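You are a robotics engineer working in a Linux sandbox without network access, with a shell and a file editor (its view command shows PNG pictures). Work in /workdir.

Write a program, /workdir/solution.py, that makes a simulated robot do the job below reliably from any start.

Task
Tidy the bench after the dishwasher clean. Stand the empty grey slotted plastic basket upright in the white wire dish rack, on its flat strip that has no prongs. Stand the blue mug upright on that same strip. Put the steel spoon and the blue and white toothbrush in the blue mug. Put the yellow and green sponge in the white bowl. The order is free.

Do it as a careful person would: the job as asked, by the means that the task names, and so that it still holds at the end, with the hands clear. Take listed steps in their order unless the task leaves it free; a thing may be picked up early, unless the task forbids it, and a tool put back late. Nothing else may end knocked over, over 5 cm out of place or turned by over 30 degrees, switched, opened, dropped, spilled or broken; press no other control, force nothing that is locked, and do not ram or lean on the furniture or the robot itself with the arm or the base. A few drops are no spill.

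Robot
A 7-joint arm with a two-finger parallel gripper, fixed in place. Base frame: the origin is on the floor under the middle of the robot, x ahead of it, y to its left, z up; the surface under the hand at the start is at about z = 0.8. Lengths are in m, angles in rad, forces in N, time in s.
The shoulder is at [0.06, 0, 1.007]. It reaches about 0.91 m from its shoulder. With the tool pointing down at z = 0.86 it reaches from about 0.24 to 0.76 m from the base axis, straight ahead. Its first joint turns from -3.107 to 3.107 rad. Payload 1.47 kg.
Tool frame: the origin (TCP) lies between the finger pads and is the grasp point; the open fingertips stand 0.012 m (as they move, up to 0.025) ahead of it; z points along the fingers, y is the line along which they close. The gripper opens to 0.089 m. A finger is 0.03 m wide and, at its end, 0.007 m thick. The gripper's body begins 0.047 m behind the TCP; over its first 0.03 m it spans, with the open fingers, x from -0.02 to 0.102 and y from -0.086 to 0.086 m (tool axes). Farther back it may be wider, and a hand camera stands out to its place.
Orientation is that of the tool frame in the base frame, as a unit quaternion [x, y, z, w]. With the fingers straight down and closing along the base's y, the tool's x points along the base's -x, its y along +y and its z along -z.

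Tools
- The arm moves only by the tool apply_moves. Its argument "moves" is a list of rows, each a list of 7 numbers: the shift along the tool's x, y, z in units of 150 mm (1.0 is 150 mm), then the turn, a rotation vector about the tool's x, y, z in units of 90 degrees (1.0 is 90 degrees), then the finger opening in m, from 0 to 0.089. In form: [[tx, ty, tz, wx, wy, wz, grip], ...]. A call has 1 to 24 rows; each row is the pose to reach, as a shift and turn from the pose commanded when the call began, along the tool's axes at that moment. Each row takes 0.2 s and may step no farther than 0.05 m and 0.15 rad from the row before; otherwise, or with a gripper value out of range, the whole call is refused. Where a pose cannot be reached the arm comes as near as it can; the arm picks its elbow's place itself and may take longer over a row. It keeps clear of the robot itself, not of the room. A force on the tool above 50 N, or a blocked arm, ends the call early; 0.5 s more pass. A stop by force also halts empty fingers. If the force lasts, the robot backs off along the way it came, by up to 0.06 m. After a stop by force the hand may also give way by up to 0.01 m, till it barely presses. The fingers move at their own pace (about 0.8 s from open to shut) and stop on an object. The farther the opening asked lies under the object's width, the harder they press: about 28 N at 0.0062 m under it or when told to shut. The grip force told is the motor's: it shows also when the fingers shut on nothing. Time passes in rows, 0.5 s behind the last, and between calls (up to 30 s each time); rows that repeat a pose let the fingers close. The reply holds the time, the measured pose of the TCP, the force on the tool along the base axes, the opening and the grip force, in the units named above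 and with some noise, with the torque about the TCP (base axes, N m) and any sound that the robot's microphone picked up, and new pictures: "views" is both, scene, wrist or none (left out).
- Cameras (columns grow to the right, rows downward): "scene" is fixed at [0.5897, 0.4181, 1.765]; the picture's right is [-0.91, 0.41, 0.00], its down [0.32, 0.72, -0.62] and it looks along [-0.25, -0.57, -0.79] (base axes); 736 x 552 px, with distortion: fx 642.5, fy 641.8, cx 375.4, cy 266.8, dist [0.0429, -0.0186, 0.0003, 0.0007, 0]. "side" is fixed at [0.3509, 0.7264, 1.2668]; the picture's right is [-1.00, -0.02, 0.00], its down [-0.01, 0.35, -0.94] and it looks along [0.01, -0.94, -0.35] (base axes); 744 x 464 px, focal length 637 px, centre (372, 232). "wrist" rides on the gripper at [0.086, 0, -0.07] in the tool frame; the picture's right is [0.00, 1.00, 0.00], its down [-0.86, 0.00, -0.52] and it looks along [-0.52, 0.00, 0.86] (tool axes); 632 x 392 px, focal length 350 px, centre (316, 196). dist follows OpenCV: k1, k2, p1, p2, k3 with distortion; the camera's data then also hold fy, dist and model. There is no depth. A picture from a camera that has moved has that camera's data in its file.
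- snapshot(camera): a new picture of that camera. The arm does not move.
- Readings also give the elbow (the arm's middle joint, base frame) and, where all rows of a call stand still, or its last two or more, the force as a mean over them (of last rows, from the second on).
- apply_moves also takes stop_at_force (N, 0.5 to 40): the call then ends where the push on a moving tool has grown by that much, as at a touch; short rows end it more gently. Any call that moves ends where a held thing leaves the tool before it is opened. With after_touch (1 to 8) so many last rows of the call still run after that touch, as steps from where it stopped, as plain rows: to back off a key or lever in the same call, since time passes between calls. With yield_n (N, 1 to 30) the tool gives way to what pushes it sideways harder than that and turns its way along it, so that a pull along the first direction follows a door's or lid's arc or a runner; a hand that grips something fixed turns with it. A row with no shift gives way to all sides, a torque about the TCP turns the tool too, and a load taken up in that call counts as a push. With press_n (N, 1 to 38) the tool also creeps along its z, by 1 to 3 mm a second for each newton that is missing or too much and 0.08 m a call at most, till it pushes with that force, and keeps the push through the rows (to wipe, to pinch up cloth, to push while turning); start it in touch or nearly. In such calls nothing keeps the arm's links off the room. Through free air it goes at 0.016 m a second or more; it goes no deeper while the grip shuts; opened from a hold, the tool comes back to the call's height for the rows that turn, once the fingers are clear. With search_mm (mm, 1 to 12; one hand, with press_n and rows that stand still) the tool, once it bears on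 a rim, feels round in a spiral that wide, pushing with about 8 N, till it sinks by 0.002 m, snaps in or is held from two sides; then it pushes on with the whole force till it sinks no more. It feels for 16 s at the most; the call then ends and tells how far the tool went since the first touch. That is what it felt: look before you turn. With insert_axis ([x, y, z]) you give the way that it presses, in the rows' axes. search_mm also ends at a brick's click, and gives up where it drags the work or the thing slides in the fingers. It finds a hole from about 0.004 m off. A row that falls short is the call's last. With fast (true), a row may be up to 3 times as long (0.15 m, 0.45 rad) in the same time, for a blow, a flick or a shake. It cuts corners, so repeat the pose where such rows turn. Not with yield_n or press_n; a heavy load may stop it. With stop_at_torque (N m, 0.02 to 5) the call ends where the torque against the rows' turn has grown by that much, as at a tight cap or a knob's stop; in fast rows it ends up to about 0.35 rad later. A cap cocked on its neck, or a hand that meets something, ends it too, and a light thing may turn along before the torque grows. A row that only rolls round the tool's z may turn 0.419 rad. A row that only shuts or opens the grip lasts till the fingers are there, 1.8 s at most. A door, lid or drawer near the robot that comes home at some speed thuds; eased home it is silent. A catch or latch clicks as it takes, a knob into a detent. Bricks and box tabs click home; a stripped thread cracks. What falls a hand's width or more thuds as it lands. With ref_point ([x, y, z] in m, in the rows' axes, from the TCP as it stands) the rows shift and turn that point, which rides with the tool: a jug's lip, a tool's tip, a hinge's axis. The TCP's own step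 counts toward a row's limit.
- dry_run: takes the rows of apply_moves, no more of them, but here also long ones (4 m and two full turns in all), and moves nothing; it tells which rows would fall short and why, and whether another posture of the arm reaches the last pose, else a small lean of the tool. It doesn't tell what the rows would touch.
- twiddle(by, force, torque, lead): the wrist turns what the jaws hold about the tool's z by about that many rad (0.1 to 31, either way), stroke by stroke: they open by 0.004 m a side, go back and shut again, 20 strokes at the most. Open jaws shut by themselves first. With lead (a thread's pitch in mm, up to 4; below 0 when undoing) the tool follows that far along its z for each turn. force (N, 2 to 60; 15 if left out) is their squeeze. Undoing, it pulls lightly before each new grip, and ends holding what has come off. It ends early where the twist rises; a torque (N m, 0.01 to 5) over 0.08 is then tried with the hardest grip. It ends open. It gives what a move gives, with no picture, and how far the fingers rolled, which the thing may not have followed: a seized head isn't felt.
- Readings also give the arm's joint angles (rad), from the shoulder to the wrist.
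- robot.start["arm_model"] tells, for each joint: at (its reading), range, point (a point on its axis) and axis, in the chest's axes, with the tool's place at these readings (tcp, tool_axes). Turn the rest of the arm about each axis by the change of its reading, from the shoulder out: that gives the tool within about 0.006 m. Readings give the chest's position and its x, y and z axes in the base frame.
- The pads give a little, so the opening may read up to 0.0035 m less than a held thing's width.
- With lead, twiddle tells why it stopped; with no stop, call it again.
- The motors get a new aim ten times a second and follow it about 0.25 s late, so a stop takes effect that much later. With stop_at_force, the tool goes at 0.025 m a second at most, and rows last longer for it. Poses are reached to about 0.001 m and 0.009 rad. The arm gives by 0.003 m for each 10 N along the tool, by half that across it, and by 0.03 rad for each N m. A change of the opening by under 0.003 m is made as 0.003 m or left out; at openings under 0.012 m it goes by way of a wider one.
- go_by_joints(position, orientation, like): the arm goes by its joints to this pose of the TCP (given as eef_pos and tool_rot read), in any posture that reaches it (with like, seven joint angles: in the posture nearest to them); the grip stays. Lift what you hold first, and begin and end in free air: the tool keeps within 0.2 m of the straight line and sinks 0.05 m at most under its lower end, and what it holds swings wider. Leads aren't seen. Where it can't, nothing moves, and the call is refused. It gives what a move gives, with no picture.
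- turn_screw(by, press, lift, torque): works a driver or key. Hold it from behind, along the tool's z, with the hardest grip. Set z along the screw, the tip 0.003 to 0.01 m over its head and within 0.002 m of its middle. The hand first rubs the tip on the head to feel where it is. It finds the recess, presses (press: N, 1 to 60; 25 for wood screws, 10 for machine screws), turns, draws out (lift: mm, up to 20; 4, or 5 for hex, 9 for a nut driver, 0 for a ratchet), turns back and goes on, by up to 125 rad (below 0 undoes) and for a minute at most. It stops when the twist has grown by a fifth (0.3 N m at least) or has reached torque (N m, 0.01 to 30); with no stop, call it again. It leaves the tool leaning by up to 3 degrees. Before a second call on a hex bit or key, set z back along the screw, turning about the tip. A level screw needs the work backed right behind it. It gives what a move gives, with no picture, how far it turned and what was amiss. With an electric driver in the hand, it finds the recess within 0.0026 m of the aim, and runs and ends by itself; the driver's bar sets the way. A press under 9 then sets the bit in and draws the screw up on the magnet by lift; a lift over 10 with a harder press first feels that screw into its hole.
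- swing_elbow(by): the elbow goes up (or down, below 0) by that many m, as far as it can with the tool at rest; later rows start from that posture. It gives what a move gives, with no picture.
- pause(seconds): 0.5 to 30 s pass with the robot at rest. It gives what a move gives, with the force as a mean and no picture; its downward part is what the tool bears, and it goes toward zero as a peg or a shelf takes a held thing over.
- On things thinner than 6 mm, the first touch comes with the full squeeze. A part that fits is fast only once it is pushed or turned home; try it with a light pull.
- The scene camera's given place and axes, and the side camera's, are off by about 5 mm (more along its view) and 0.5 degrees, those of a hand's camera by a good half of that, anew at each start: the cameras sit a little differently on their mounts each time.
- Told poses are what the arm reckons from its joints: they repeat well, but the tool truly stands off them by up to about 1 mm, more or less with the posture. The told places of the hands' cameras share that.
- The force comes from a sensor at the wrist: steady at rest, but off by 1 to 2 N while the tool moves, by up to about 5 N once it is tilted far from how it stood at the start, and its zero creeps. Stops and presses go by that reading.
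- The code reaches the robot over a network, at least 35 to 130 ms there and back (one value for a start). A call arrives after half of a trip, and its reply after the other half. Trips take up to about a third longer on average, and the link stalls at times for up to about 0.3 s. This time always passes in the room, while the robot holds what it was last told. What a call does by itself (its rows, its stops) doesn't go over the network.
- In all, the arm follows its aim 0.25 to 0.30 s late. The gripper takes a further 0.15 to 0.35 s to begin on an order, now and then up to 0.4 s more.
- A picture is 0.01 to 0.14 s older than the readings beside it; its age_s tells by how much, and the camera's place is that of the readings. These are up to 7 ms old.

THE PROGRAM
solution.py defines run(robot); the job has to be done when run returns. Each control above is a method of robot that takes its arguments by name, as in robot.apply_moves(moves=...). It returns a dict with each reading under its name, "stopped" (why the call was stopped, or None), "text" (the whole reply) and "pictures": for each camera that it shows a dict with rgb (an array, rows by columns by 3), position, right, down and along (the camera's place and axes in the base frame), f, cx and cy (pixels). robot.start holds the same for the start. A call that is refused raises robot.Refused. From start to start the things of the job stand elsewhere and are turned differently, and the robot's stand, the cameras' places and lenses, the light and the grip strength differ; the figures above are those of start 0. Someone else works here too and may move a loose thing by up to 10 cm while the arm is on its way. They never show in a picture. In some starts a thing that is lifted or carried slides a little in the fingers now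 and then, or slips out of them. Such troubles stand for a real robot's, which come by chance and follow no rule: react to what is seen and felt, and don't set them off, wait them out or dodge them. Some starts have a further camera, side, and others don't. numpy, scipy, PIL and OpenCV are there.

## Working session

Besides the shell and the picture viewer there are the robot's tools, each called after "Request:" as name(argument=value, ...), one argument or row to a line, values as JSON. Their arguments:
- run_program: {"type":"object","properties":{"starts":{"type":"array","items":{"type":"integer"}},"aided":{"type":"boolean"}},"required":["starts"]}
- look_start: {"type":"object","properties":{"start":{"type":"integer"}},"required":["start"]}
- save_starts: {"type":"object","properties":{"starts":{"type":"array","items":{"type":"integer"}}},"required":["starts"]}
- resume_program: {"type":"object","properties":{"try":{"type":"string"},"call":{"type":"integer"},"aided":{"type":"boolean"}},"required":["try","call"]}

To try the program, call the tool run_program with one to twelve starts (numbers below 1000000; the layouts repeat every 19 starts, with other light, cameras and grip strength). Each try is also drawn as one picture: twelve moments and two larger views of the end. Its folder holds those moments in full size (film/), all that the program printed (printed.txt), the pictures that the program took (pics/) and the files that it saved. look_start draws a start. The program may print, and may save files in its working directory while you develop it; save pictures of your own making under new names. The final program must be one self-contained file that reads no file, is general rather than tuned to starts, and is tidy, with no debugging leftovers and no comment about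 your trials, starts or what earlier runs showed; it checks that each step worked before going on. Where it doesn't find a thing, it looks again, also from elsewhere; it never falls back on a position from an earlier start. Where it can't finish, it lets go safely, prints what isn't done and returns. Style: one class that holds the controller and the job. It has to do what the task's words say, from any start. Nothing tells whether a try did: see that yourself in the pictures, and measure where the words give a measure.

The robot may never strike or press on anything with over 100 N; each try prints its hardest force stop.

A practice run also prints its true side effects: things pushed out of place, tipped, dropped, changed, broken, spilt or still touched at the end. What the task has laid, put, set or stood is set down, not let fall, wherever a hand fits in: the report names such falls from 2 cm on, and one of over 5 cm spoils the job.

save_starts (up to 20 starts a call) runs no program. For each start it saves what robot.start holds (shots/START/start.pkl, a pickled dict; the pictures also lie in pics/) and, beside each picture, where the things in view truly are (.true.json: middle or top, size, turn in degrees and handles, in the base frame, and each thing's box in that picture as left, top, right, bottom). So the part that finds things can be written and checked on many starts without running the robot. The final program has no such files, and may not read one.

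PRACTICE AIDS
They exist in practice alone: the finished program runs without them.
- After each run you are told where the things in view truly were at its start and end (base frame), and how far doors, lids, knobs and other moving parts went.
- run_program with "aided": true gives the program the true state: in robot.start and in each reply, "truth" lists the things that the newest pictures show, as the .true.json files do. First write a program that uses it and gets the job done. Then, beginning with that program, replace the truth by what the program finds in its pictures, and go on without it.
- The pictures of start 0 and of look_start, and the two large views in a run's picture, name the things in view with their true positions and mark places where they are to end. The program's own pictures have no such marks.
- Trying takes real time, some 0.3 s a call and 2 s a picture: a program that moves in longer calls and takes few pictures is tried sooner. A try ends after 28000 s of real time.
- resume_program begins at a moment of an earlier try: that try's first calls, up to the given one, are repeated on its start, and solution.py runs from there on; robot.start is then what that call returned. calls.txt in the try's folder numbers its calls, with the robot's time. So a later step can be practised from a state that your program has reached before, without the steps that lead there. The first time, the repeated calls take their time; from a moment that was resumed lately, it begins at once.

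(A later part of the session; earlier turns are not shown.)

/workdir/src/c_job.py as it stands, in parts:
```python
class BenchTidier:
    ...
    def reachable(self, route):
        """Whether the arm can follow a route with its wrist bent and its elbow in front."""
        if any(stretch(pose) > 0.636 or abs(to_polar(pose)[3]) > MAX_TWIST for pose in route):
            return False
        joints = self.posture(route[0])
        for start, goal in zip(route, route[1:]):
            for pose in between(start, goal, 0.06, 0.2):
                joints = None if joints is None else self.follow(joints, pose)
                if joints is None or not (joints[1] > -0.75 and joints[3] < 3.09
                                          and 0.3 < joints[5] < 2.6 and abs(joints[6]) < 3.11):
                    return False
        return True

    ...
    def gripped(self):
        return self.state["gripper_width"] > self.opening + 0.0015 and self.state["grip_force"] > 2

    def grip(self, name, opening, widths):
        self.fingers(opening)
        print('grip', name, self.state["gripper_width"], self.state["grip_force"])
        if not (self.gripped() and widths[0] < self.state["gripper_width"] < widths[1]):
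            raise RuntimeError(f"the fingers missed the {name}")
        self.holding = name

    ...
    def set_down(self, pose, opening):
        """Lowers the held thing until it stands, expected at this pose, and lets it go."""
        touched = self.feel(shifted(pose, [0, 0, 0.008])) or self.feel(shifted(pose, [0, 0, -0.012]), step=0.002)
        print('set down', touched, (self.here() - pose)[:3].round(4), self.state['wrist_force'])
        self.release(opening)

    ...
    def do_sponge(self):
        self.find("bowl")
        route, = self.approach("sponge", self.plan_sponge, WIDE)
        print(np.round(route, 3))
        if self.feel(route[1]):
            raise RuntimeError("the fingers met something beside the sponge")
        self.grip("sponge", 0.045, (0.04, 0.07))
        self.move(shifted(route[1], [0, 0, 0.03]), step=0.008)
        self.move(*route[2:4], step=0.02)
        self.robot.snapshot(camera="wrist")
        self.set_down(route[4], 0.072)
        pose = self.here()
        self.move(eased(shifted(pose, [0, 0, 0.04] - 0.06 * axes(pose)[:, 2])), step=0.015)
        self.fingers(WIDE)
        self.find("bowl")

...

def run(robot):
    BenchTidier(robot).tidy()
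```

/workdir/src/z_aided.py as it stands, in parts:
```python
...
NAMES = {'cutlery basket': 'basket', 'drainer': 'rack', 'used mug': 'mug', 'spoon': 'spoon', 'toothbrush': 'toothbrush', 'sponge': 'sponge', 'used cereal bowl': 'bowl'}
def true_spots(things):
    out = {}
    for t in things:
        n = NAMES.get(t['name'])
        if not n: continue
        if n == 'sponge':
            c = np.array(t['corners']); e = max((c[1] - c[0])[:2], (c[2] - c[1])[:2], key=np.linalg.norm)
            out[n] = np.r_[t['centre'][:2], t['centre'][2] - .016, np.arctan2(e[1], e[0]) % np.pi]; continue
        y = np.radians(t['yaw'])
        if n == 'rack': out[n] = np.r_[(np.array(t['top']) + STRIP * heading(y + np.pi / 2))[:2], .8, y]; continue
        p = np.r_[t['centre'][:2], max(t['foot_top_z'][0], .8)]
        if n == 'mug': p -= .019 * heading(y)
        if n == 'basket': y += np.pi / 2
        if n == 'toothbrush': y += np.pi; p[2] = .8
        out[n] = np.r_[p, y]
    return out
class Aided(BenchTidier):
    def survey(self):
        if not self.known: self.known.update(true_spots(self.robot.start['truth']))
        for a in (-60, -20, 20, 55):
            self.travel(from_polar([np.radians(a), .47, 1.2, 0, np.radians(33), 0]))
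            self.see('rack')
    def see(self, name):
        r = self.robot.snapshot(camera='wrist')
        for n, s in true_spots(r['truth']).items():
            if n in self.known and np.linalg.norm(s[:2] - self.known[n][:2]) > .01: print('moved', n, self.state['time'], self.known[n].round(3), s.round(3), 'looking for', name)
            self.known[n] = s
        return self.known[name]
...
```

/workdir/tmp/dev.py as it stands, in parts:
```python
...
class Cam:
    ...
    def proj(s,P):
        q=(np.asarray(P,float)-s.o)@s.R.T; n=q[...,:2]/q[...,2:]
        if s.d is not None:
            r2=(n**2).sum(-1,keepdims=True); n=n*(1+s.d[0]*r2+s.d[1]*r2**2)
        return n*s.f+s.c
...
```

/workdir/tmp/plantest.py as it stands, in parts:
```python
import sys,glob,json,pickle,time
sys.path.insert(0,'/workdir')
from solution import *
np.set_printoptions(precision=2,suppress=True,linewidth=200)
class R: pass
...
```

View /workdir/runs/004_start0/film.png

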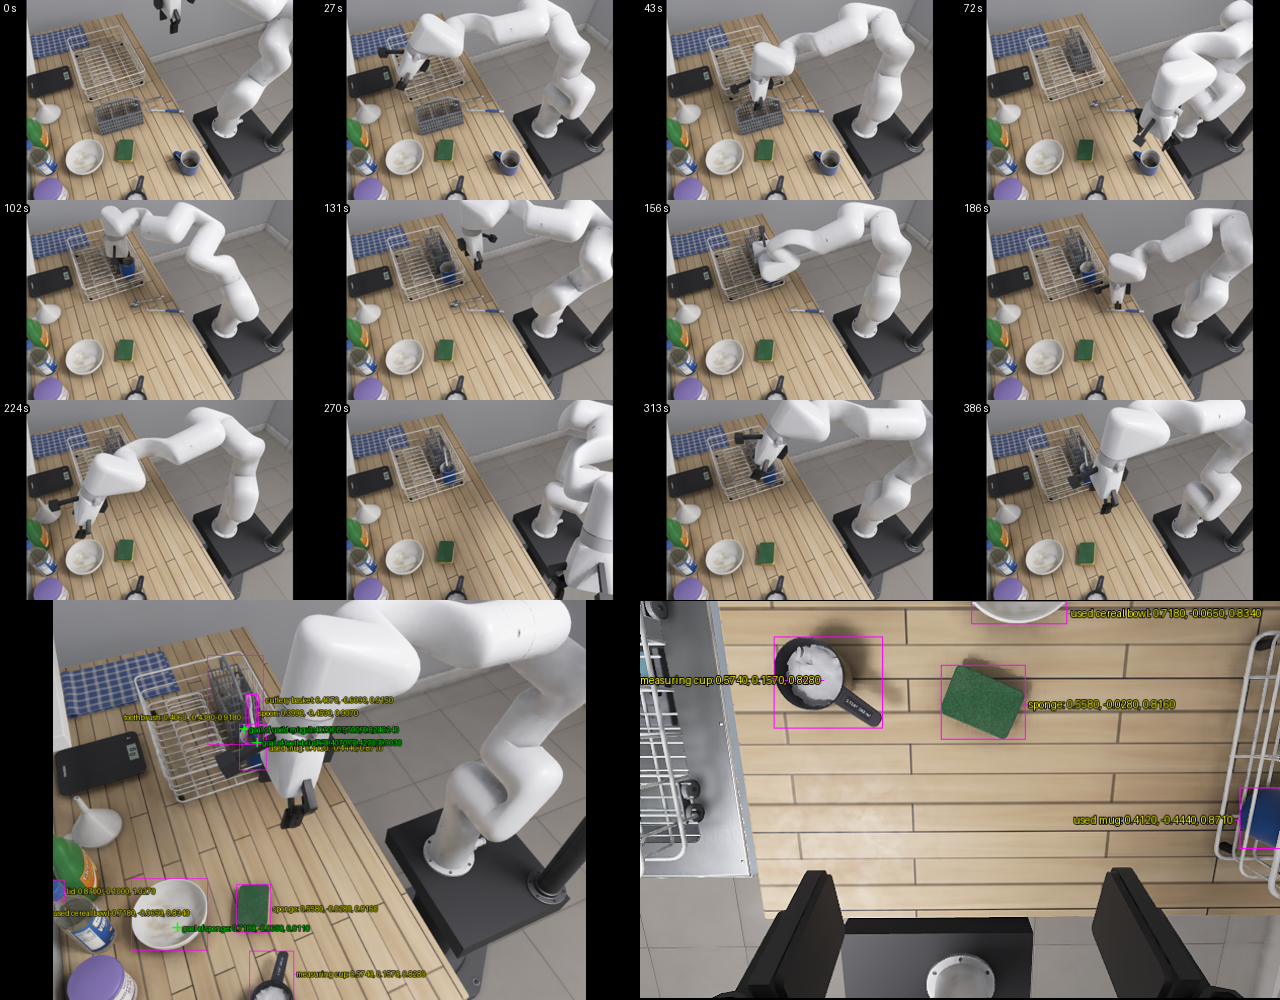

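```bash
cd /workdir; python3 - <<'E'
s=open('src/c_job.py').read()
s=s.replace("""return self.state["gripper_width"] > self.opening + 0.0015 and self.state["grip_force"] > 2""","""return self.state["gripper_width"] > 0.0015 and self.state["grip_force"] > 2""")
s=s.replace("        print(np.round(route, 3))\n","")
s=s.replace('self.grip("sponge", 0.045, (0.04, 0.07))','self.grip("sponge", 0.042, (0.035, 0.07))')
s=s.replace("joints[3] < 3.09","joints[3] < 3.13")
open('src/c_job.py','w').write(s)
s=open('src/z_aided.py').read()
s=s.replace("def run(robot):\n","import sys\ndef run(robot):\n    sys.stdout = open('debug.txt', 'w', buffering=1)\n")
s=s.replace("if n in self.known and np.linalg.norm","if n in self.known and n != getattr(self,'last',None) and np.linalg.norm")
s=s.replace("class Aided(BenchTidier):\n","class Aided(BenchTidier):\n    def set_down(self, *a):\n        self.last = self.holding; super().set_down(*a)\n")
open('src/z_aided.py','w').write(s)
E
cat src/a_geometry.py src/c_job.py src/z_aided.py > solution.py; python3 tmp/plantest.py | grep -E "FAIL"
```

```text
16 baske (0.51 18 15 0)115>(0.70 -30 15 0)67 mug (0.33 29 0 0)92>(0.58 114 0 0)27 spoon (0.38 -140 0 0)36>(0.55 -50 72 0)17 toothbrush FAIL spong (0.68 15 -0 0)50>(0.68 0 -0 0)20 1.1s
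```

Request:
run_program(
  starts=[1,2,3,4,5,9,12,14],
  aided=true,
)

```text
start 1: the program ran to its end; ended at 259 s after 150 calls; force stops 0; side effects: none; picture: runs/005_start1/film.png
truly, at the start (base frame, m): cutlery basket middle [0.587, 0.302, 0.891], turned -50.0 degrees; drainer top [0.761, -0.044, 0.824], turned -45.0 degrees; used mug middle [0.22, 0.321, 0.847], turned -85.0 degrees; spoon middle [0.52, 0.144, 0.809], turned 41.0 degrees; toothbrush middle [0.386, 0.184, 0.808], turned -44.0 degrees; sponge middle [0.534, 0.523, 0.816]; used cereal bowl middle [0.726, 0.466, 0.834], turned -45.0 degrees
truly, at the end (base frame, m): cutlery basket middle [0.789, -0.072, 0.915], turned -135.0 degrees; drainer top [0.761, -0.044, 0.824], turned -45.0 degrees; used mug middle [0.676, 0.049, 0.871], turned -26.0 degrees; spoon middle [0.668, 0.03, 0.907], turned 111.0 degrees; toothbrush middle [0.684, 0.055, 0.916], turned -35.0 degrees; sponge middle [0.724, 0.464, 0.841]; used cereal bowl middle [0.726, 0.466, 0.834], turned -45.0 degrees
truly, parts that move: kitchen scale tare button slides from 0 (shut) to 2 (open) mm: -0 at the start, -0 to -0 on the way, -0 at the end; spray bottle trigger turns from 0 (shut) to 20 (open) degrees: -0 at the start, -0 to -0 on the way, -0 at the end; left bench drawer slides from 0 (shut) to 420 (open) mm: 0 at the start, 0 to 0 on the way, 0 at the end; right bench drawer slides from 0 (shut) to 420 (open) mm: 0 at the start, 0 to 0 on the way, 0 at the end

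start 2: the program ran to its end; ended at 325 s after 188 calls; force stops 0; side effects: none; picture: runs/005_start2/film.png
truly, at the start (base frame, m): cutlery basket middle [0.623, 0.337, 0.891], turned -50.0 degrees; drainer top [0.797, -0.009, 0.824], turned -45.0 degrees; used mug middle [0.281, 0.442, 0.847], turned -5.0 degrees; spoon middle [0.555, 0.179, 0.809], turned 41.0 degrees; toothbrush middle [0.451, 0.204, 0.808], turned 71.0 degrees; sponge middle [0.578, 0.451, 0.816]; used cereal bowl middle [0.763, 0.467, 0.834], turned -45.0 degrees
truly, at the end (base frame, m): cutlery basket middle [0.825, -0.038, 0.915], turned -135.0 degrees; drainer top [0.797, -0.009, 0.824], turned -45.0 degrees; used mug middle [0.714, 0.089, 0.871], turned -9.0 degrees; spoon middle [0.715, 0.073, 0.907], turned 134.0 degrees; toothbrush middle [0.704, 0.084, 0.919], turned -43.0 degrees; sponge middle [0.772, 0.473, 0.844]; used cereal bowl middle [0.761, 0.467, 0.834], turned -46.0 degrees
truly, parts that move: spray bottle trigger turns from 0 (shut) to 20 (open) degrees: -0 at the start, -0 to -0 on the way, -0 at the end; left bench drawer slides from 0 (shut) to 420 (open) mm: 0 at the start, 0 to 0 on the way, 0 at the end; kitchen scale tare button slides from 0 (shut) to 2 (open) mm: -0 at the start, -0 to -0 on the way, -0 at the end; right bench drawer slides from 0 (shut) to 420 (open) mm: 0 at the start, 0 to 0 on the way, 0 at the end

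start 3: the program ran to its end; ended at 324 s after 182 calls; force stops 0; side effects: none; picture: runs/005_start3/film.png
truly, at the start (base frame, m): cutlery basket middle [0.552, 0.337, 0.891], turned -50.0 degrees; drainer top [0.726, -0.009, 0.824], turned -45.0 degrees; used mug middle [0.201, 0.445, 0.847], turned -97.0 degrees; spoon middle [0.484, 0.179, 0.809], turned 41.0 degrees; toothbrush middle [0.376, 0.39, 0.808], turned 67.0 degrees; sponge middle [0.552, 0.556, 0.816]; used cereal bowl middle [0.693, 0.467, 0.834], turned -45.0 degrees
truly, at the end (base frame, m): cutlery basket middle [0.755, -0.037, 0.915], turned -135.0 degrees; drainer top [0.726, -0.009, 0.824], turned -45.0 degrees; used mug middle [0.642, 0.084, 0.871], turned -25.0 degrees; spoon middle [0.639, 0.069, 0.907], turned 126.0 degrees; toothbrush middle [0.635, 0.087, 0.919], turned -40.0 degrees; sponge middle [0.69, 0.466, 0.841]; used cereal bowl middle [0.692, 0.467, 0.834], turned -45.0 degrees
truly, parts that move: kitchen scale tare button slides from 0 (shut) to 2 (open) mm: -0 at the start, -0 to -0 on the way, -0 at the end; spray bottle trigger turns from 0 (shut) to 20 (open) degrees: -0 at the start, -0 to -0 on the way, -0 at the end; left bench drawer slides from 0 (shut) to 420 (open) mm: 0 at the start, 0 to 0 on the way, 0 at the end; right bench drawer slides from 0 (shut) to 420 (open) mm: 0 at the start, 0 to 0 on the way, 0 at the end

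start 4: the program ran to its end; ended at 258 s after 149 calls; force stops 0; side effects: none; picture: runs/005_start4/film.png
truly, at the start (base frame, m): cutlery basket middle [0.529, -0.302, 0.891], turned -95.0 degrees; drainer top [0.407, -0.67, 0.824], turned -90.0 degrees; used mug middle [0.323, -0.04, 0.847], turned -75.0 degrees; spoon middle [0.369, -0.366, 0.809], turned -4.0 degrees; toothbrush middle [0.287, -0.189, 0.808], turned 11.0 degrees; sponge middle [0.586, -0.184, 0.816]; used cereal bowl middle [0.74, -0.229, 0.834], turned -83.0 degrees
truly, at the end (base frame, m): cutlery basket middle [0.407, -0.71, 0.915], turned 180.0 degrees; drainer top [0.407, -0.67, 0.824], turned -90.0 degrees; used mug middle [0.413, -0.545, 0.871], turned -72.0 degrees; spoon middle [0.394, -0.551, 0.907], turned 70.0 degrees; toothbrush middle [0.406, -0.538, 0.919], turned -96.0 degrees; sponge middle [0.735, -0.228, 0.842]; used cereal bowl middle [0.74, -0.229, 0.834], turned -83.0 degrees; measuring cup middle [0.574, 0.057, 0.828], turned -125.0 degrees; baking soda lid middle [0.8, 0.08, 0.895], turned -90.0 degrees
truly, parts that move: spray bottle trigger turns from 0 (shut) to 20 (open) degrees: -0 at the start, -0 to -0 on the way, -0 at the end; kitchen scale tare button slides from 0 (shut) to 2 (open) mm: -0 at the start, -0 to -0 on the way, -0 at the end

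start 5: the program ran to its end; ended at 266 s after 150 calls; force stops 0; side effects: none; picture: runs/005_start5/film.png
truly, at the start (base frame, m): cutlery basket middle [0.529, -0.252, 0.891], turned -95.0 degrees; drainer top [0.407, -0.62, 0.824], turned -90.0 degrees; used mug middle [0.385, 0.092, 0.847], turned -156.0 degrees; spoon middle [0.369, -0.316, 0.809], turned -4.0 degrees; toothbrush middle [0.324, -0.225, 0.808], turned 19.0 degrees; sponge middle [0.533, -0.118, 0.816]; used cereal bowl middle [0.72, -0.26, 0.834], turned -90.0 degrees
truly, at the end (base frame, m): cutlery basket middle [0.407, -0.659, 0.915], turned 180.0 degrees; drainer top [0.407, -0.62, 0.824], turned -90.0 degrees; used mug middle [0.415, -0.496, 0.871], turned -71.0 degrees; spoon middle [0.405, -0.506, 0.907], turned 81.0 degrees; toothbrush middle [0.409, -0.49, 0.919], turned -94.0 degrees; sponge middle [0.717, -0.259, 0.841]; used cereal bowl middle [0.72, -0.26, 0.834], turned -90.0 degrees; measuring cup middle [0.574, 0.107, 0.828], turned -125.0 degrees
truly, parts that move: spray bottle trigger turns from 0 (shut) to 20 (open) degrees: -0 at the start, -0 to -0 on the way, -0 at the end; kitchen scale tare button slides from 0 (shut) to 2 (open) mm: -0 at the start, -0 to -0 on the way, -0 at the end; left bench drawer slides from 0 (shut) to 420 (open) mm: 0 at the start, 0 to 0 on the way, 0 at the end; right bench drawer slides from 0 (shut) to 420 (open) mm: 0 at the start, 0 to 0 on the way, 0 at the end

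start 9: the program ran to its end; ended at 259 s after 152 calls; force stops 0; side effects: none; picture: runs/005_start9/film.png
truly, at the start (base frame, m): cutlery basket middle [0.552, 0.337, 0.891], turned -50.0 degrees; drainer top [0.726, -0.009, 0.824], turned -45.0 degrees; used mug middle [0.307, 0.248, 0.847], turned 67.0 degrees; spoon middle [0.484, 0.179, 0.809], turned 41.0 degrees; toothbrush middle [0.396, 0.087, 0.808], turned -41.0 degrees; sponge middle [0.439, 0.487, 0.816]; used cereal bowl middle [0.665, 0.508, 0.834], turned 137.0 degrees
truly, at the end (base frame, m): cutlery basket middle [0.755, -0.037, 0.915], turned -135.0 degrees; drainer top [0.726, -0.009, 0.824], turned -45.0 degrees; used mug middle [0.644, 0.09, 0.871], turned -5.0 degrees; spoon middle [0.64, 0.068, 0.907], turned 127.0 degrees; toothbrush middle [0.65, 0.094, 0.915], turned -25.0 degrees; sponge middle [0.664, 0.507, 0.841]; used cereal bowl middle [0.665, 0.508, 0.834], turned 137.0 degrees
truly, parts that move: kitchen scale tare button slides from 0 (shut) to 2 (open) mm: -0 at the start, -0 to -0 on the way, -0 at the end; spray bottle trigger turns from 0 (shut) to 20 (open) degrees: -0 at the start, -0 to -0 on the way, -0 at the end; left bench drawer slides from 0 (shut) to 420 (open) mm: 0 at the start, 0 to 0 on the way, 0 at the end; right bench drawer slides from 0 (shut) to 420 (open) mm: 0 at the start, 0 to 0 on the way, 0 at the end

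start 12: the program ran to its end; ended at 244 s after 147 calls; force stops 0; side effects: none; picture: runs/005_start12/film.png
truly, at the start (base frame, m): cutlery basket middle [0.542, -0.259, 0.9], turned -89.0 degrees; drainer top [0.407, -0.62, 0.824], turned -90.0 degrees; used mug middle [0.419, -0.084, 0.847], turned 22.0 degrees; spoon middle [0.37, -0.318, 0.809], turned 0.0 degrees; toothbrush middle [0.369, -0.231, 0.809], turned 1.0 degrees; sponge middle [0.662, -0.063, 0.816]; used cereal bowl middle [0.72, -0.26, 0.834], turned -90.0 degrees; measuring cup middle [0.574, 0.107, 0.828], turned -125.0 degrees; baking soda lid middle [0.8, 0.13, 0.895], turned -90.0 degrees
truly, at the end (base frame, m): cutlery basket middle [0.407, -0.661, 0.915], turned 180.0 degrees; drainer top [0.407, -0.62, 0.824], turned -90.0 degrees; used mug middle [0.42, -0.492, 0.871], turned -50.0 degrees; spoon middle [0.393, -0.501, 0.907], turned 69.0 degrees; toothbrush middle [0.408, -0.489, 0.919], turned -93.0 degrees; sponge middle [0.718, -0.259, 0.841]; used cereal bowl middle [0.72, -0.26, 0.834], turned -90.0 degrees; measuring cup middle [0.574, 0.107, 0.828], turned -125.0 degrees
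truly, parts that move: kitchen scale tare button slides from 0 (shut) to 2 (open) mm: -0 at the start, -0 to -0 on the way, -0 at the end

start 14: the program ran to its end; ended at 247 s after 148 calls; force stops 0; side effects: none; picture: runs/005_start14/film.png
truly, at the start (base frame, m): cutlery basket middle [0.623, 0.196, 0.891], turned -50.0 degrees; drainer top [0.797, -0.15, 0.824], turned -45.0 degrees; used mug middle [0.441, 0.294, 0.847], turned 77.0 degrees; spoon middle [0.555, 0.038, 0.809], turned 41.0 degrees; toothbrush middle [0.438, 0.133, 0.808], turned 45.0 degrees; sponge middle [0.642, 0.466, 0.816]; used cereal bowl middle [0.764, 0.326, 0.834], turned -45.0 degrees
truly, at the end (base frame, m): cutlery basket middle [0.826, -0.178, 0.915], turned -135.0 degrees; drainer top [0.797, -0.15, 0.824], turned -45.0 degrees; used mug middle [0.715, -0.05, 0.871], turned -5.0 degrees; spoon middle [0.693, -0.075, 0.908], turned 82.0 degrees; toothbrush middle [0.703, -0.054, 0.918], turned -55.0 degrees; sponge middle [0.762, 0.326, 0.841]; used cereal bowl middle [0.763, 0.326, 0.834], turned -45.0 degrees
truly, parts that move: spray bottle trigger turns from 0 (shut) to 20 (open) degrees: -0 at the start, -0 to -0 on the way, -0 at the end; left bench drawer slides from 0 (shut) to 420 (open) mm: 0 at the start, 0 to 0 on the way, 0 at the end; kitchen scale tare button slides from 0 (shut) to 2 (open) mm: -0 at the start, -0 to -0 on the way, -0 at the end; right bench drawer slides from 0 (shut) to 420 (open) mm: 0 at the start, 0 to 0 on the way, 0 at the end
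```

```bash
cd /workdir; for d in runs/005_*; do echo "== $d"; grep -E "TROUBLE|looking for" $d/debug.txt | grep -vE "moved (spoon|toothbrush) .* looking for (mug|bowl)$" ; grep -E "^(grip|set down|in )" $d/debug.txt | sed -E 's/grip (.)[a-z]* 0\.0*([0-9]+) .*/\1\2/; s/set down (.).*\[ *([^ ]+) +([^ ]+) +([^ ]+) *\] \[.*, (.*)\]/ dz\1\4(\5)/; s/in (.).*\[ *([^ ]+) +([^ ]+) +([^ ]+) *\] \[.*/ dz\1\4/' | tr '\n' ' '; echo; done; du -sh runs; df -h . | tail -1
```

```text
== runs/005_start1
b95  dzT0.0002(-0.2) m8  dzT0.0003(-1.1) s112  dzT0.0047 t1  dzT-0.0006 s44  dzF-0.0078(3.4) 
== runs/005_start12
b93  dzT-0.0036(-1.0) m93  dzT0.001(-1.4) s111  dzT-0.0029 t99  dzT-0.0033 s435  dzF-0.0084(5.6) 
== runs/005_start14
b96  dzT-0.0002(0.1) m91  dzT-0.0003(-1.5) s113  dzT0.0029 t101  dzT-0.0036 s444  dzF-0.0085(4.7) 
== runs/005_start2
TROUBLE 191.9 the fingers missed the toothbrush None [0.462 0.235 0.826 1.234 0.003 0.   ]
moved toothbrush 206.9 [0.451 0.204 0.8   4.381] [0.509 0.179 0.8   4.259] looking for rack
b96  dzT-0.0002(-0.7) m7  dzT0.0003(-1.3) s112  dzT-0.0026 t0 t99  dzT-0.0013 s445  dzF-0.0062(6.2) 
== runs/005_start3
TROUBLE 88.1 the fingers missed the mug None [ 0.225  0.436  0.885  0.664 -0.002  0.001]
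moved mug 104.1 [ 0.203  0.464  0.8   -1.693] [ 0.14   0.495  0.8   -1.553] looking for rack
b95  dzT0.0003(-0.5) m0 m82  dzT0.0002(-1.5) s112  dzT-0.002 t99  dzT-0.0021 s439  dzF-0.0089(5.5) 
== runs/005_start4
b97  dzT-0.0004(0.5) m76  dzT0.0011(-2.7) s111  dzT-0.0019 t1  dzT-0.001 s451  dzF-0.0092(4.7) 
== runs/005_start5
b96  dzT0.0005(1.3) m79  dzT0.0016(-3.2) s112  dzT-0.0032 t99  dzT-0.0018 s439  dzT-0.0066(4.0) 
== runs/005_start9
b97  dzT-0.0002(0.3) m8  dzT0.0008(-1.5) s111  dzT-0.002 t101  dzT-0.003 s451  dzF-0.0082(4.9) 
454M	runs
/dev/vda        252G  1.9G   80G   3% /
```

```bash
cd /workdir; cat > tmp/sheet.py <<'E'
import sys,pickle,cv2,numpy as np
st,log=pickle.load(open(sys.argv[1]+'/log.pkl','rb'))
a,b=(int(sys.argv[2]),int(sys.argv[3])) if len(sys.argv)>3 else (0,9999)
W=int(sys.argv[4]) if len(sys.argv)>4 else 380
ims=[]
for i,(n,k,r) in enumerate(log):
    for c,p in r.get('pictures',{}).items():
        if a<=i+1<=b:
            im=cv2.resize(p['rgb'][:,:,::-1],(W,W*62//100),interpolation=cv2.INTER_AREA); cv2.putText(im,str(i+1),(3,16),0,.55,(0,0,255),2); ims.append(im)
n=max(1,1600//W)
while len(ims)%n: ims.append(ims[0]*0)
cv2.imwrite('tmp/a.jpg',np.vstack([np.hstack(ims[i:i+n]) for i in range(0,len(ims),n)]),[1,88])
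E
python3 tmp/sheet.py runs/005_start9 0 999 320
```

```text
(no output)
```

View /workdir/tmp/a.jpg

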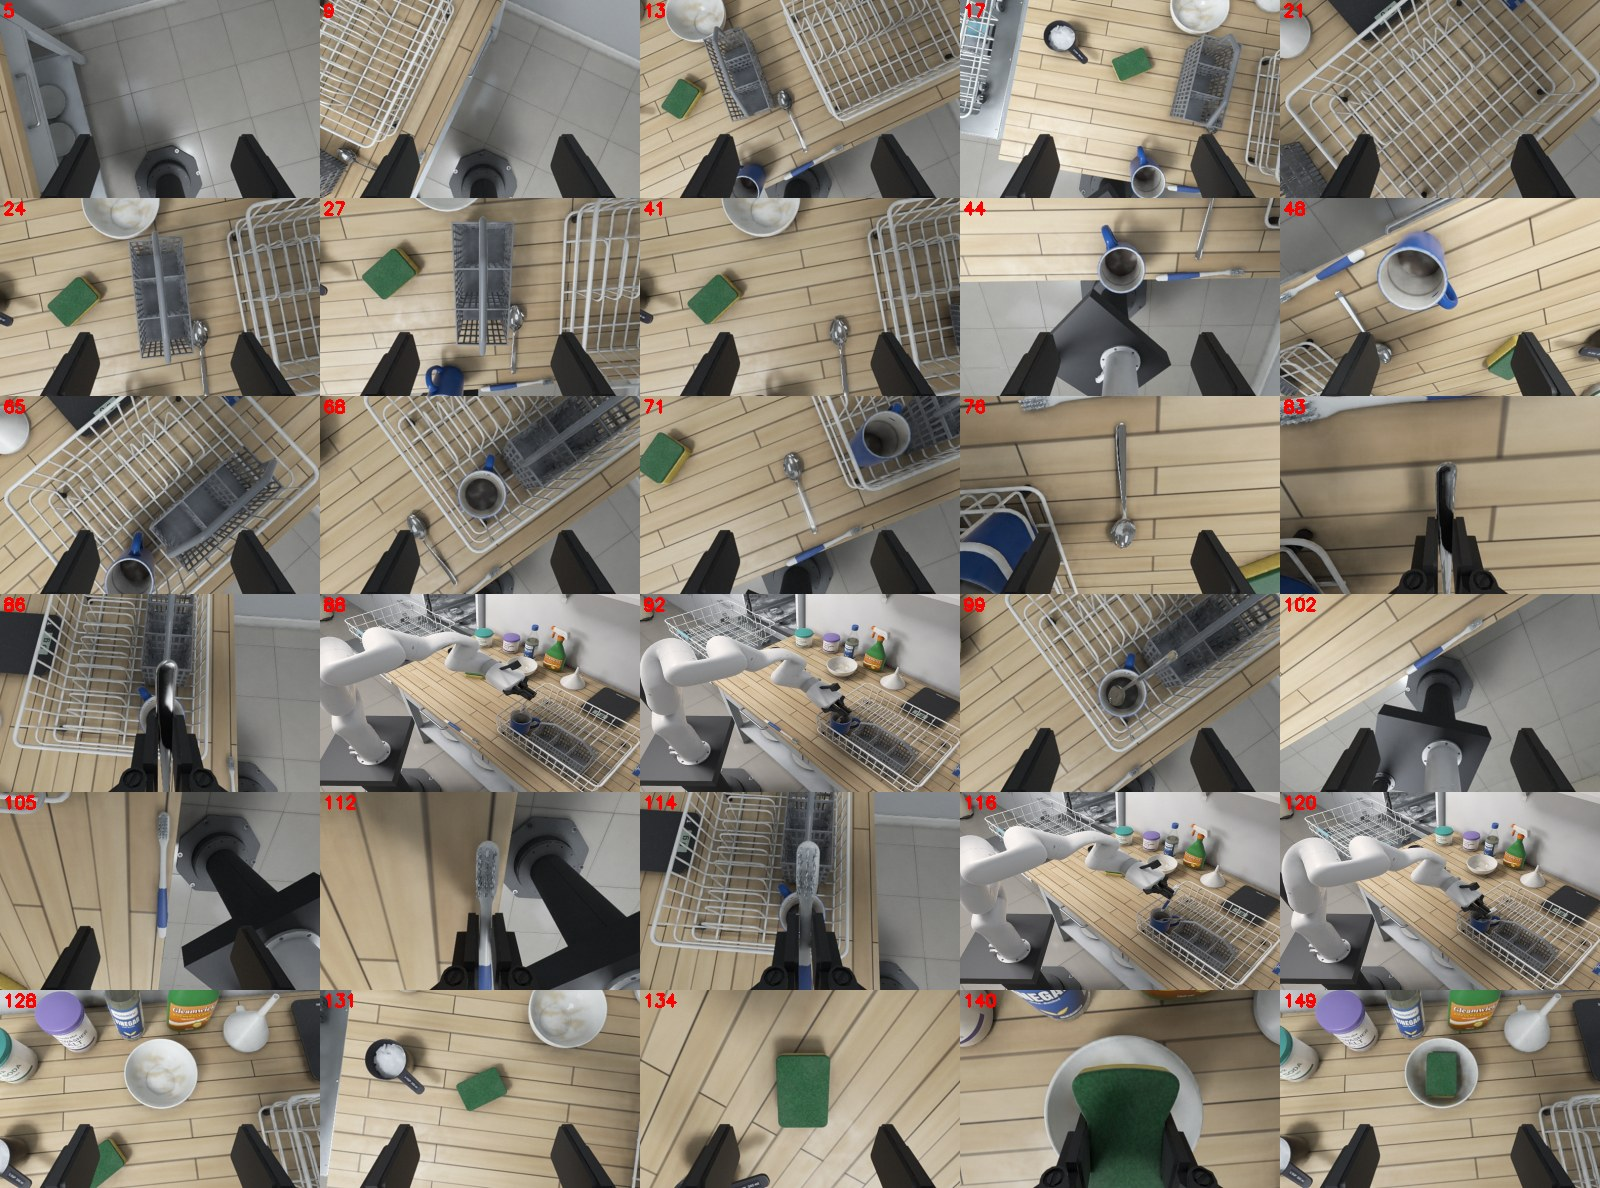

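```bash
cd /workdir; cat > tmp/data.py <<'E'
import sys,glob,json,pickle,os
sys.path.insert(0,'/workdir'); sys.path.insert(0,'/workdir/tmp')
import numpy as np, cv2
ns={}
exec(open('/workdir/src/a_geometry.py').read(),ns)
src=open('/workdir/src/z_aided.py').read()
exec(src[:src.index('class Aided')],ns)
true_spots=ns['true_spots']
def start(s):
    d=pickle.load(open(f'/workdir/shots/{s}/start.pkl','rb'))
    T=true_spots([t for f in glob.glob(f'/workdir/shots/{s}/pics/*.true.json') for t in json.load(open(f))['things']])
    return d,T
def runpics(path):
    st,log=pickle.load(open(path+'/log.pkl','rb')); out=[]; last=st
    for i,(n,k,r) in enumerate(log):
        if 'gripper_width' in r: last=r
        for c,p in r.get('pictures',{}).items():
            out.append(dict(i=i+1,cam=c,pic=p,T=true_spots(r.get('truth',[])),state=last))
    return st,out
E
python3 - <<'E'
import sys; sys.path.insert(0,'tmp')
from data import *; from dev import *
np.set_printoptions(precision=2,suppress=True,linewidth=200)
placed=ns['placed']
def ch(v): v=np.log(np.array(v,float)+4); return np.array([v[0]-v[2],v[1]-(v[0]+v[2])/2,v.mean()])
def samp(c,P):
    uv=c.proj(P).astype(int); h,w=c.rgb.shape[:2]; ok=(uv[:,0]>=0)&(uv[:,0]<w)&(uv[:,1]>=0)&(uv[:,1]<h)
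    return ch(np.median(c.rgb[uv[ok,1],uv[ok,0]],0)) if ok.any() else np.full(3,np.nan)
rows=[]
for s in range(20):
    d,T=start(s)
    for cam in ('scene','side','wrist'):
        c=Cam(d['pictures'][cam]); L=np.log(c.rgb.astype(float)+4); w=L[...,0]-L[...,2]; g=L[...,1]-(L[...,0]+L[...,2])/2
        m=(w>.22)&(w<.9)&(abs(g)<.15)&(L.mean(2)>4)
        wood=ch(np.median(c.rgb[m],0)); n=(abs(w-(wood[0]-.45))<.2)&(abs(g)<.1)&(L.mean(2)>4)
        neut=ch(np.median(c.rgb[n],0))
        rows.append((cam,np.r_[wood,np.percentile(w[m],[5,95])-wood[0],neut[:2],samp(c,placed(ns['ring'](.068,.064),T['bowl']))-wood,samp(c,placed(ns['rectangle'](.02,.015,.032),T['sponge']))-wood,samp(c,placed(ns['ring'](.02,.03),T['mug']))-wood]))
print('wood(warm,green,log) wood5,95 neutral(2) bowl-wood(3) sponge-wood(3) mug-wood(3)')
for cam in ('scene','side','wrist'):
    A=np.array([r for c,r in rows if c==cam]); print(cam); print(np.nanpercentile(A,[0,15,50,85,100],axis=0))
E
```

```text
wood(warm,green,log) wood5,95 neutral(2) bowl-wood(3) sponge-wood(3) mug-wood(3)
scene
[[ 0.27  0.    4.58 -0.15  0.05 -0.09 -0.04 -0.32 -0.05 -0.02 -0.51  0.21 -0.71 -1.49 -0.18 -1.01]
 [ 0.32  0.02  4.82 -0.14  0.06 -0.02 -0.02 -0.31 -0.04  0.11 -0.48  0.28 -0.65 -1.22 -0.13 -0.91]
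 [ 0.36  0.03  4.9  -0.1   0.07  0.03 -0.01 -0.29 -0.03  0.25 -0.46  0.33 -0.63 -1.01 -0.11 -0.63]
 [ 0.4   0.04  4.97 -0.08  0.08  0.08  0.   -0.27 -0.03  0.34 -0.43  0.38 -0.35 -0.43 -0.03 -0.43]
 [ 0.44  0.06  5.07 -0.04  0.09  0.12  0.01 -0.23 -0.02  0.42 -0.41  0.4  -0.33 -0.24  0.02 -0.19]]
side
[[ 0.28 -0.    4.8  -0.16  0.04 -0.1  -0.04 -0.34 -0.04  0.06 -0.46  0.14 -0.84 -1.58 -0.11 -0.93]
 [ 0.3   0.02  4.89 -0.13  0.06 -0.07 -0.03 -0.33 -0.04  0.1  -0.43  0.14 -0.55 -1.53 -0.06 -0.87]
 [ 0.34  0.03  4.95 -0.09  0.07 -0.01 -0.02 -0.3  -0.03  0.26 -0.42  0.18 -0.43 -1.43 -0.04 -0.65]
 [ 0.39  0.05  5.05 -0.07  0.1   0.06  0.   -0.27 -0.03  0.32 -0.39  0.24 -0.37 -1.28 -0.02 -0.55]
 [ 0.43  0.06  5.09 -0.05  0.24  0.09  0.01 -0.16 -0.01  0.38 -0.23  0.32 -0.26 -1.18 -0.   -0.5 ]]
wrist
[[ 0.29 -0.    4.68 -0.15  0.05 -0.06 -0.03 -0.37 -0.05 -1.18 -0.51 -0.04 -1.21 -1.3  -0.17 -1.03]
 [ 0.33  0.02  4.83 -0.12  0.05 -0.01 -0.02 -0.33 -0.05 -0.44 -0.46  0.17 -1.01 -1.2  -0.13 -0.99]
 [ 0.37  0.03  4.95 -0.09  0.07  0.05 -0.01 -0.3  -0.03 -0.02 -0.44  0.3  -0.6  -0.85 -0.09 -0.77]
 [ 0.42  0.04  5.09 -0.08  0.08  0.12  0.   -0.28 -0.03  0.34 -0.37  0.34 -0.51 -0.16 -0.04 -0.56]
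 [ 0.45  0.06  5.13 -0.06  0.08  0.15  0.02 -0.27 -0.02  0.45 -0.28  0.36 -0.43 -0.09 -0.02 -0.46]]
```

```bash
cd /workdir; python3 - <<'E'
import sys; sys.path.insert(0,'tmp')
from data import *; from dev import *
np.set_printoptions(precision=2,suppress=True,linewidth=200)
def feats(rgb):
    L=np.log(cv2.GaussianBlur(rgb.astype(np.float32),(0,0),.7)+4); w=L[...,0]-L[...,2]; g=L[...,1]-(L[...,0]+L[...,2])/2; l=L.mean(2)
    m=(w>.22)&(w<.7)&(abs(g-.03)<.1)&(l>4.2)
    return w,g,l,[np.median(x[m]) for x in (w,g,l)],m.mean()
ims=[]
for s,idx in ((9,(0,3,11,13,19,20)),(4,(1,2,8,13,19,20))):
    st,P=runpics(f'runs/005_start{s}')
    print(s,np.array([feats(p['pic']['rgb'])[3]+[feats(p['pic']['rgb'])[4]] for p in P if p['cam']=='wrist']).T[[0,2,3]])
    for i in idx[1:]:
        w,g,l,(w0,g0,l0),_=feats(P[i]['pic']['rgb'])
        im=np.clip((w-w0+.6)/.8,0,1)
        ims.append(cv2.resize(cv2.applyColorMap((im*255).astype(np.uint8),cv2.COLORMAP_TURBO),(520,322)))
cv2.imwrite('tmp/a.jpg',np.vstack([np.hstack(ims[i:i+3]) for i in range(0,9,3)]))
E
```

```text
9 [[0.33 0.29 0.28 0.27 0.29 0.28 0.28 0.27 0.27 0.27 0.28 0.28 0.27 0.29 0.3  0.29 0.28 0.26 0.29 0.29 0.29 0.28 0.28 0.27 0.29 0.28]
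 [4.93 4.98 4.88 5.08 4.77 4.93 4.91 5.01 4.93 5.16 4.89 4.97 5.02 5.02 4.91 4.83 4.99 5.15 4.98 5.01 4.78 5.04 5.08 5.1  4.9  5.  ]
 [0.05 0.25 0.44 0.36 0.52 0.49 0.41 0.58 0.18 0.5  0.43 0.45 0.45 0.69 0.76 0.31 0.47 0.17 0.4  0.49 0.31 0.52 0.51 0.59 0.45 0.51]]
4 [[0.39 0.37 0.37 0.38 0.39 0.38 0.39 0.38 0.35 0.38 0.39 0.39 0.39 0.4  0.4  0.39 0.39 0.35 0.36 0.37 0.38 0.38 0.38 0.37 0.39 0.38]
 [4.79 4.87 5.02 4.88 4.74 4.81 4.75 4.94 5.09 4.87 4.8  4.88 4.91 4.81 4.62 4.7  4.86 5.01 4.95 4.88 4.77 4.81 4.96 4.98 4.77 4.84]
 [0.42 0.58 0.37 0.11 0.54 0.6  0.55 0.69 0.45 0.53 0.44 0.48 0.58 0.76 0.8  0.33 0.49 0.47 0.59 0.74 0.34 0.58 0.76 0.81 0.57 0.61]]
```

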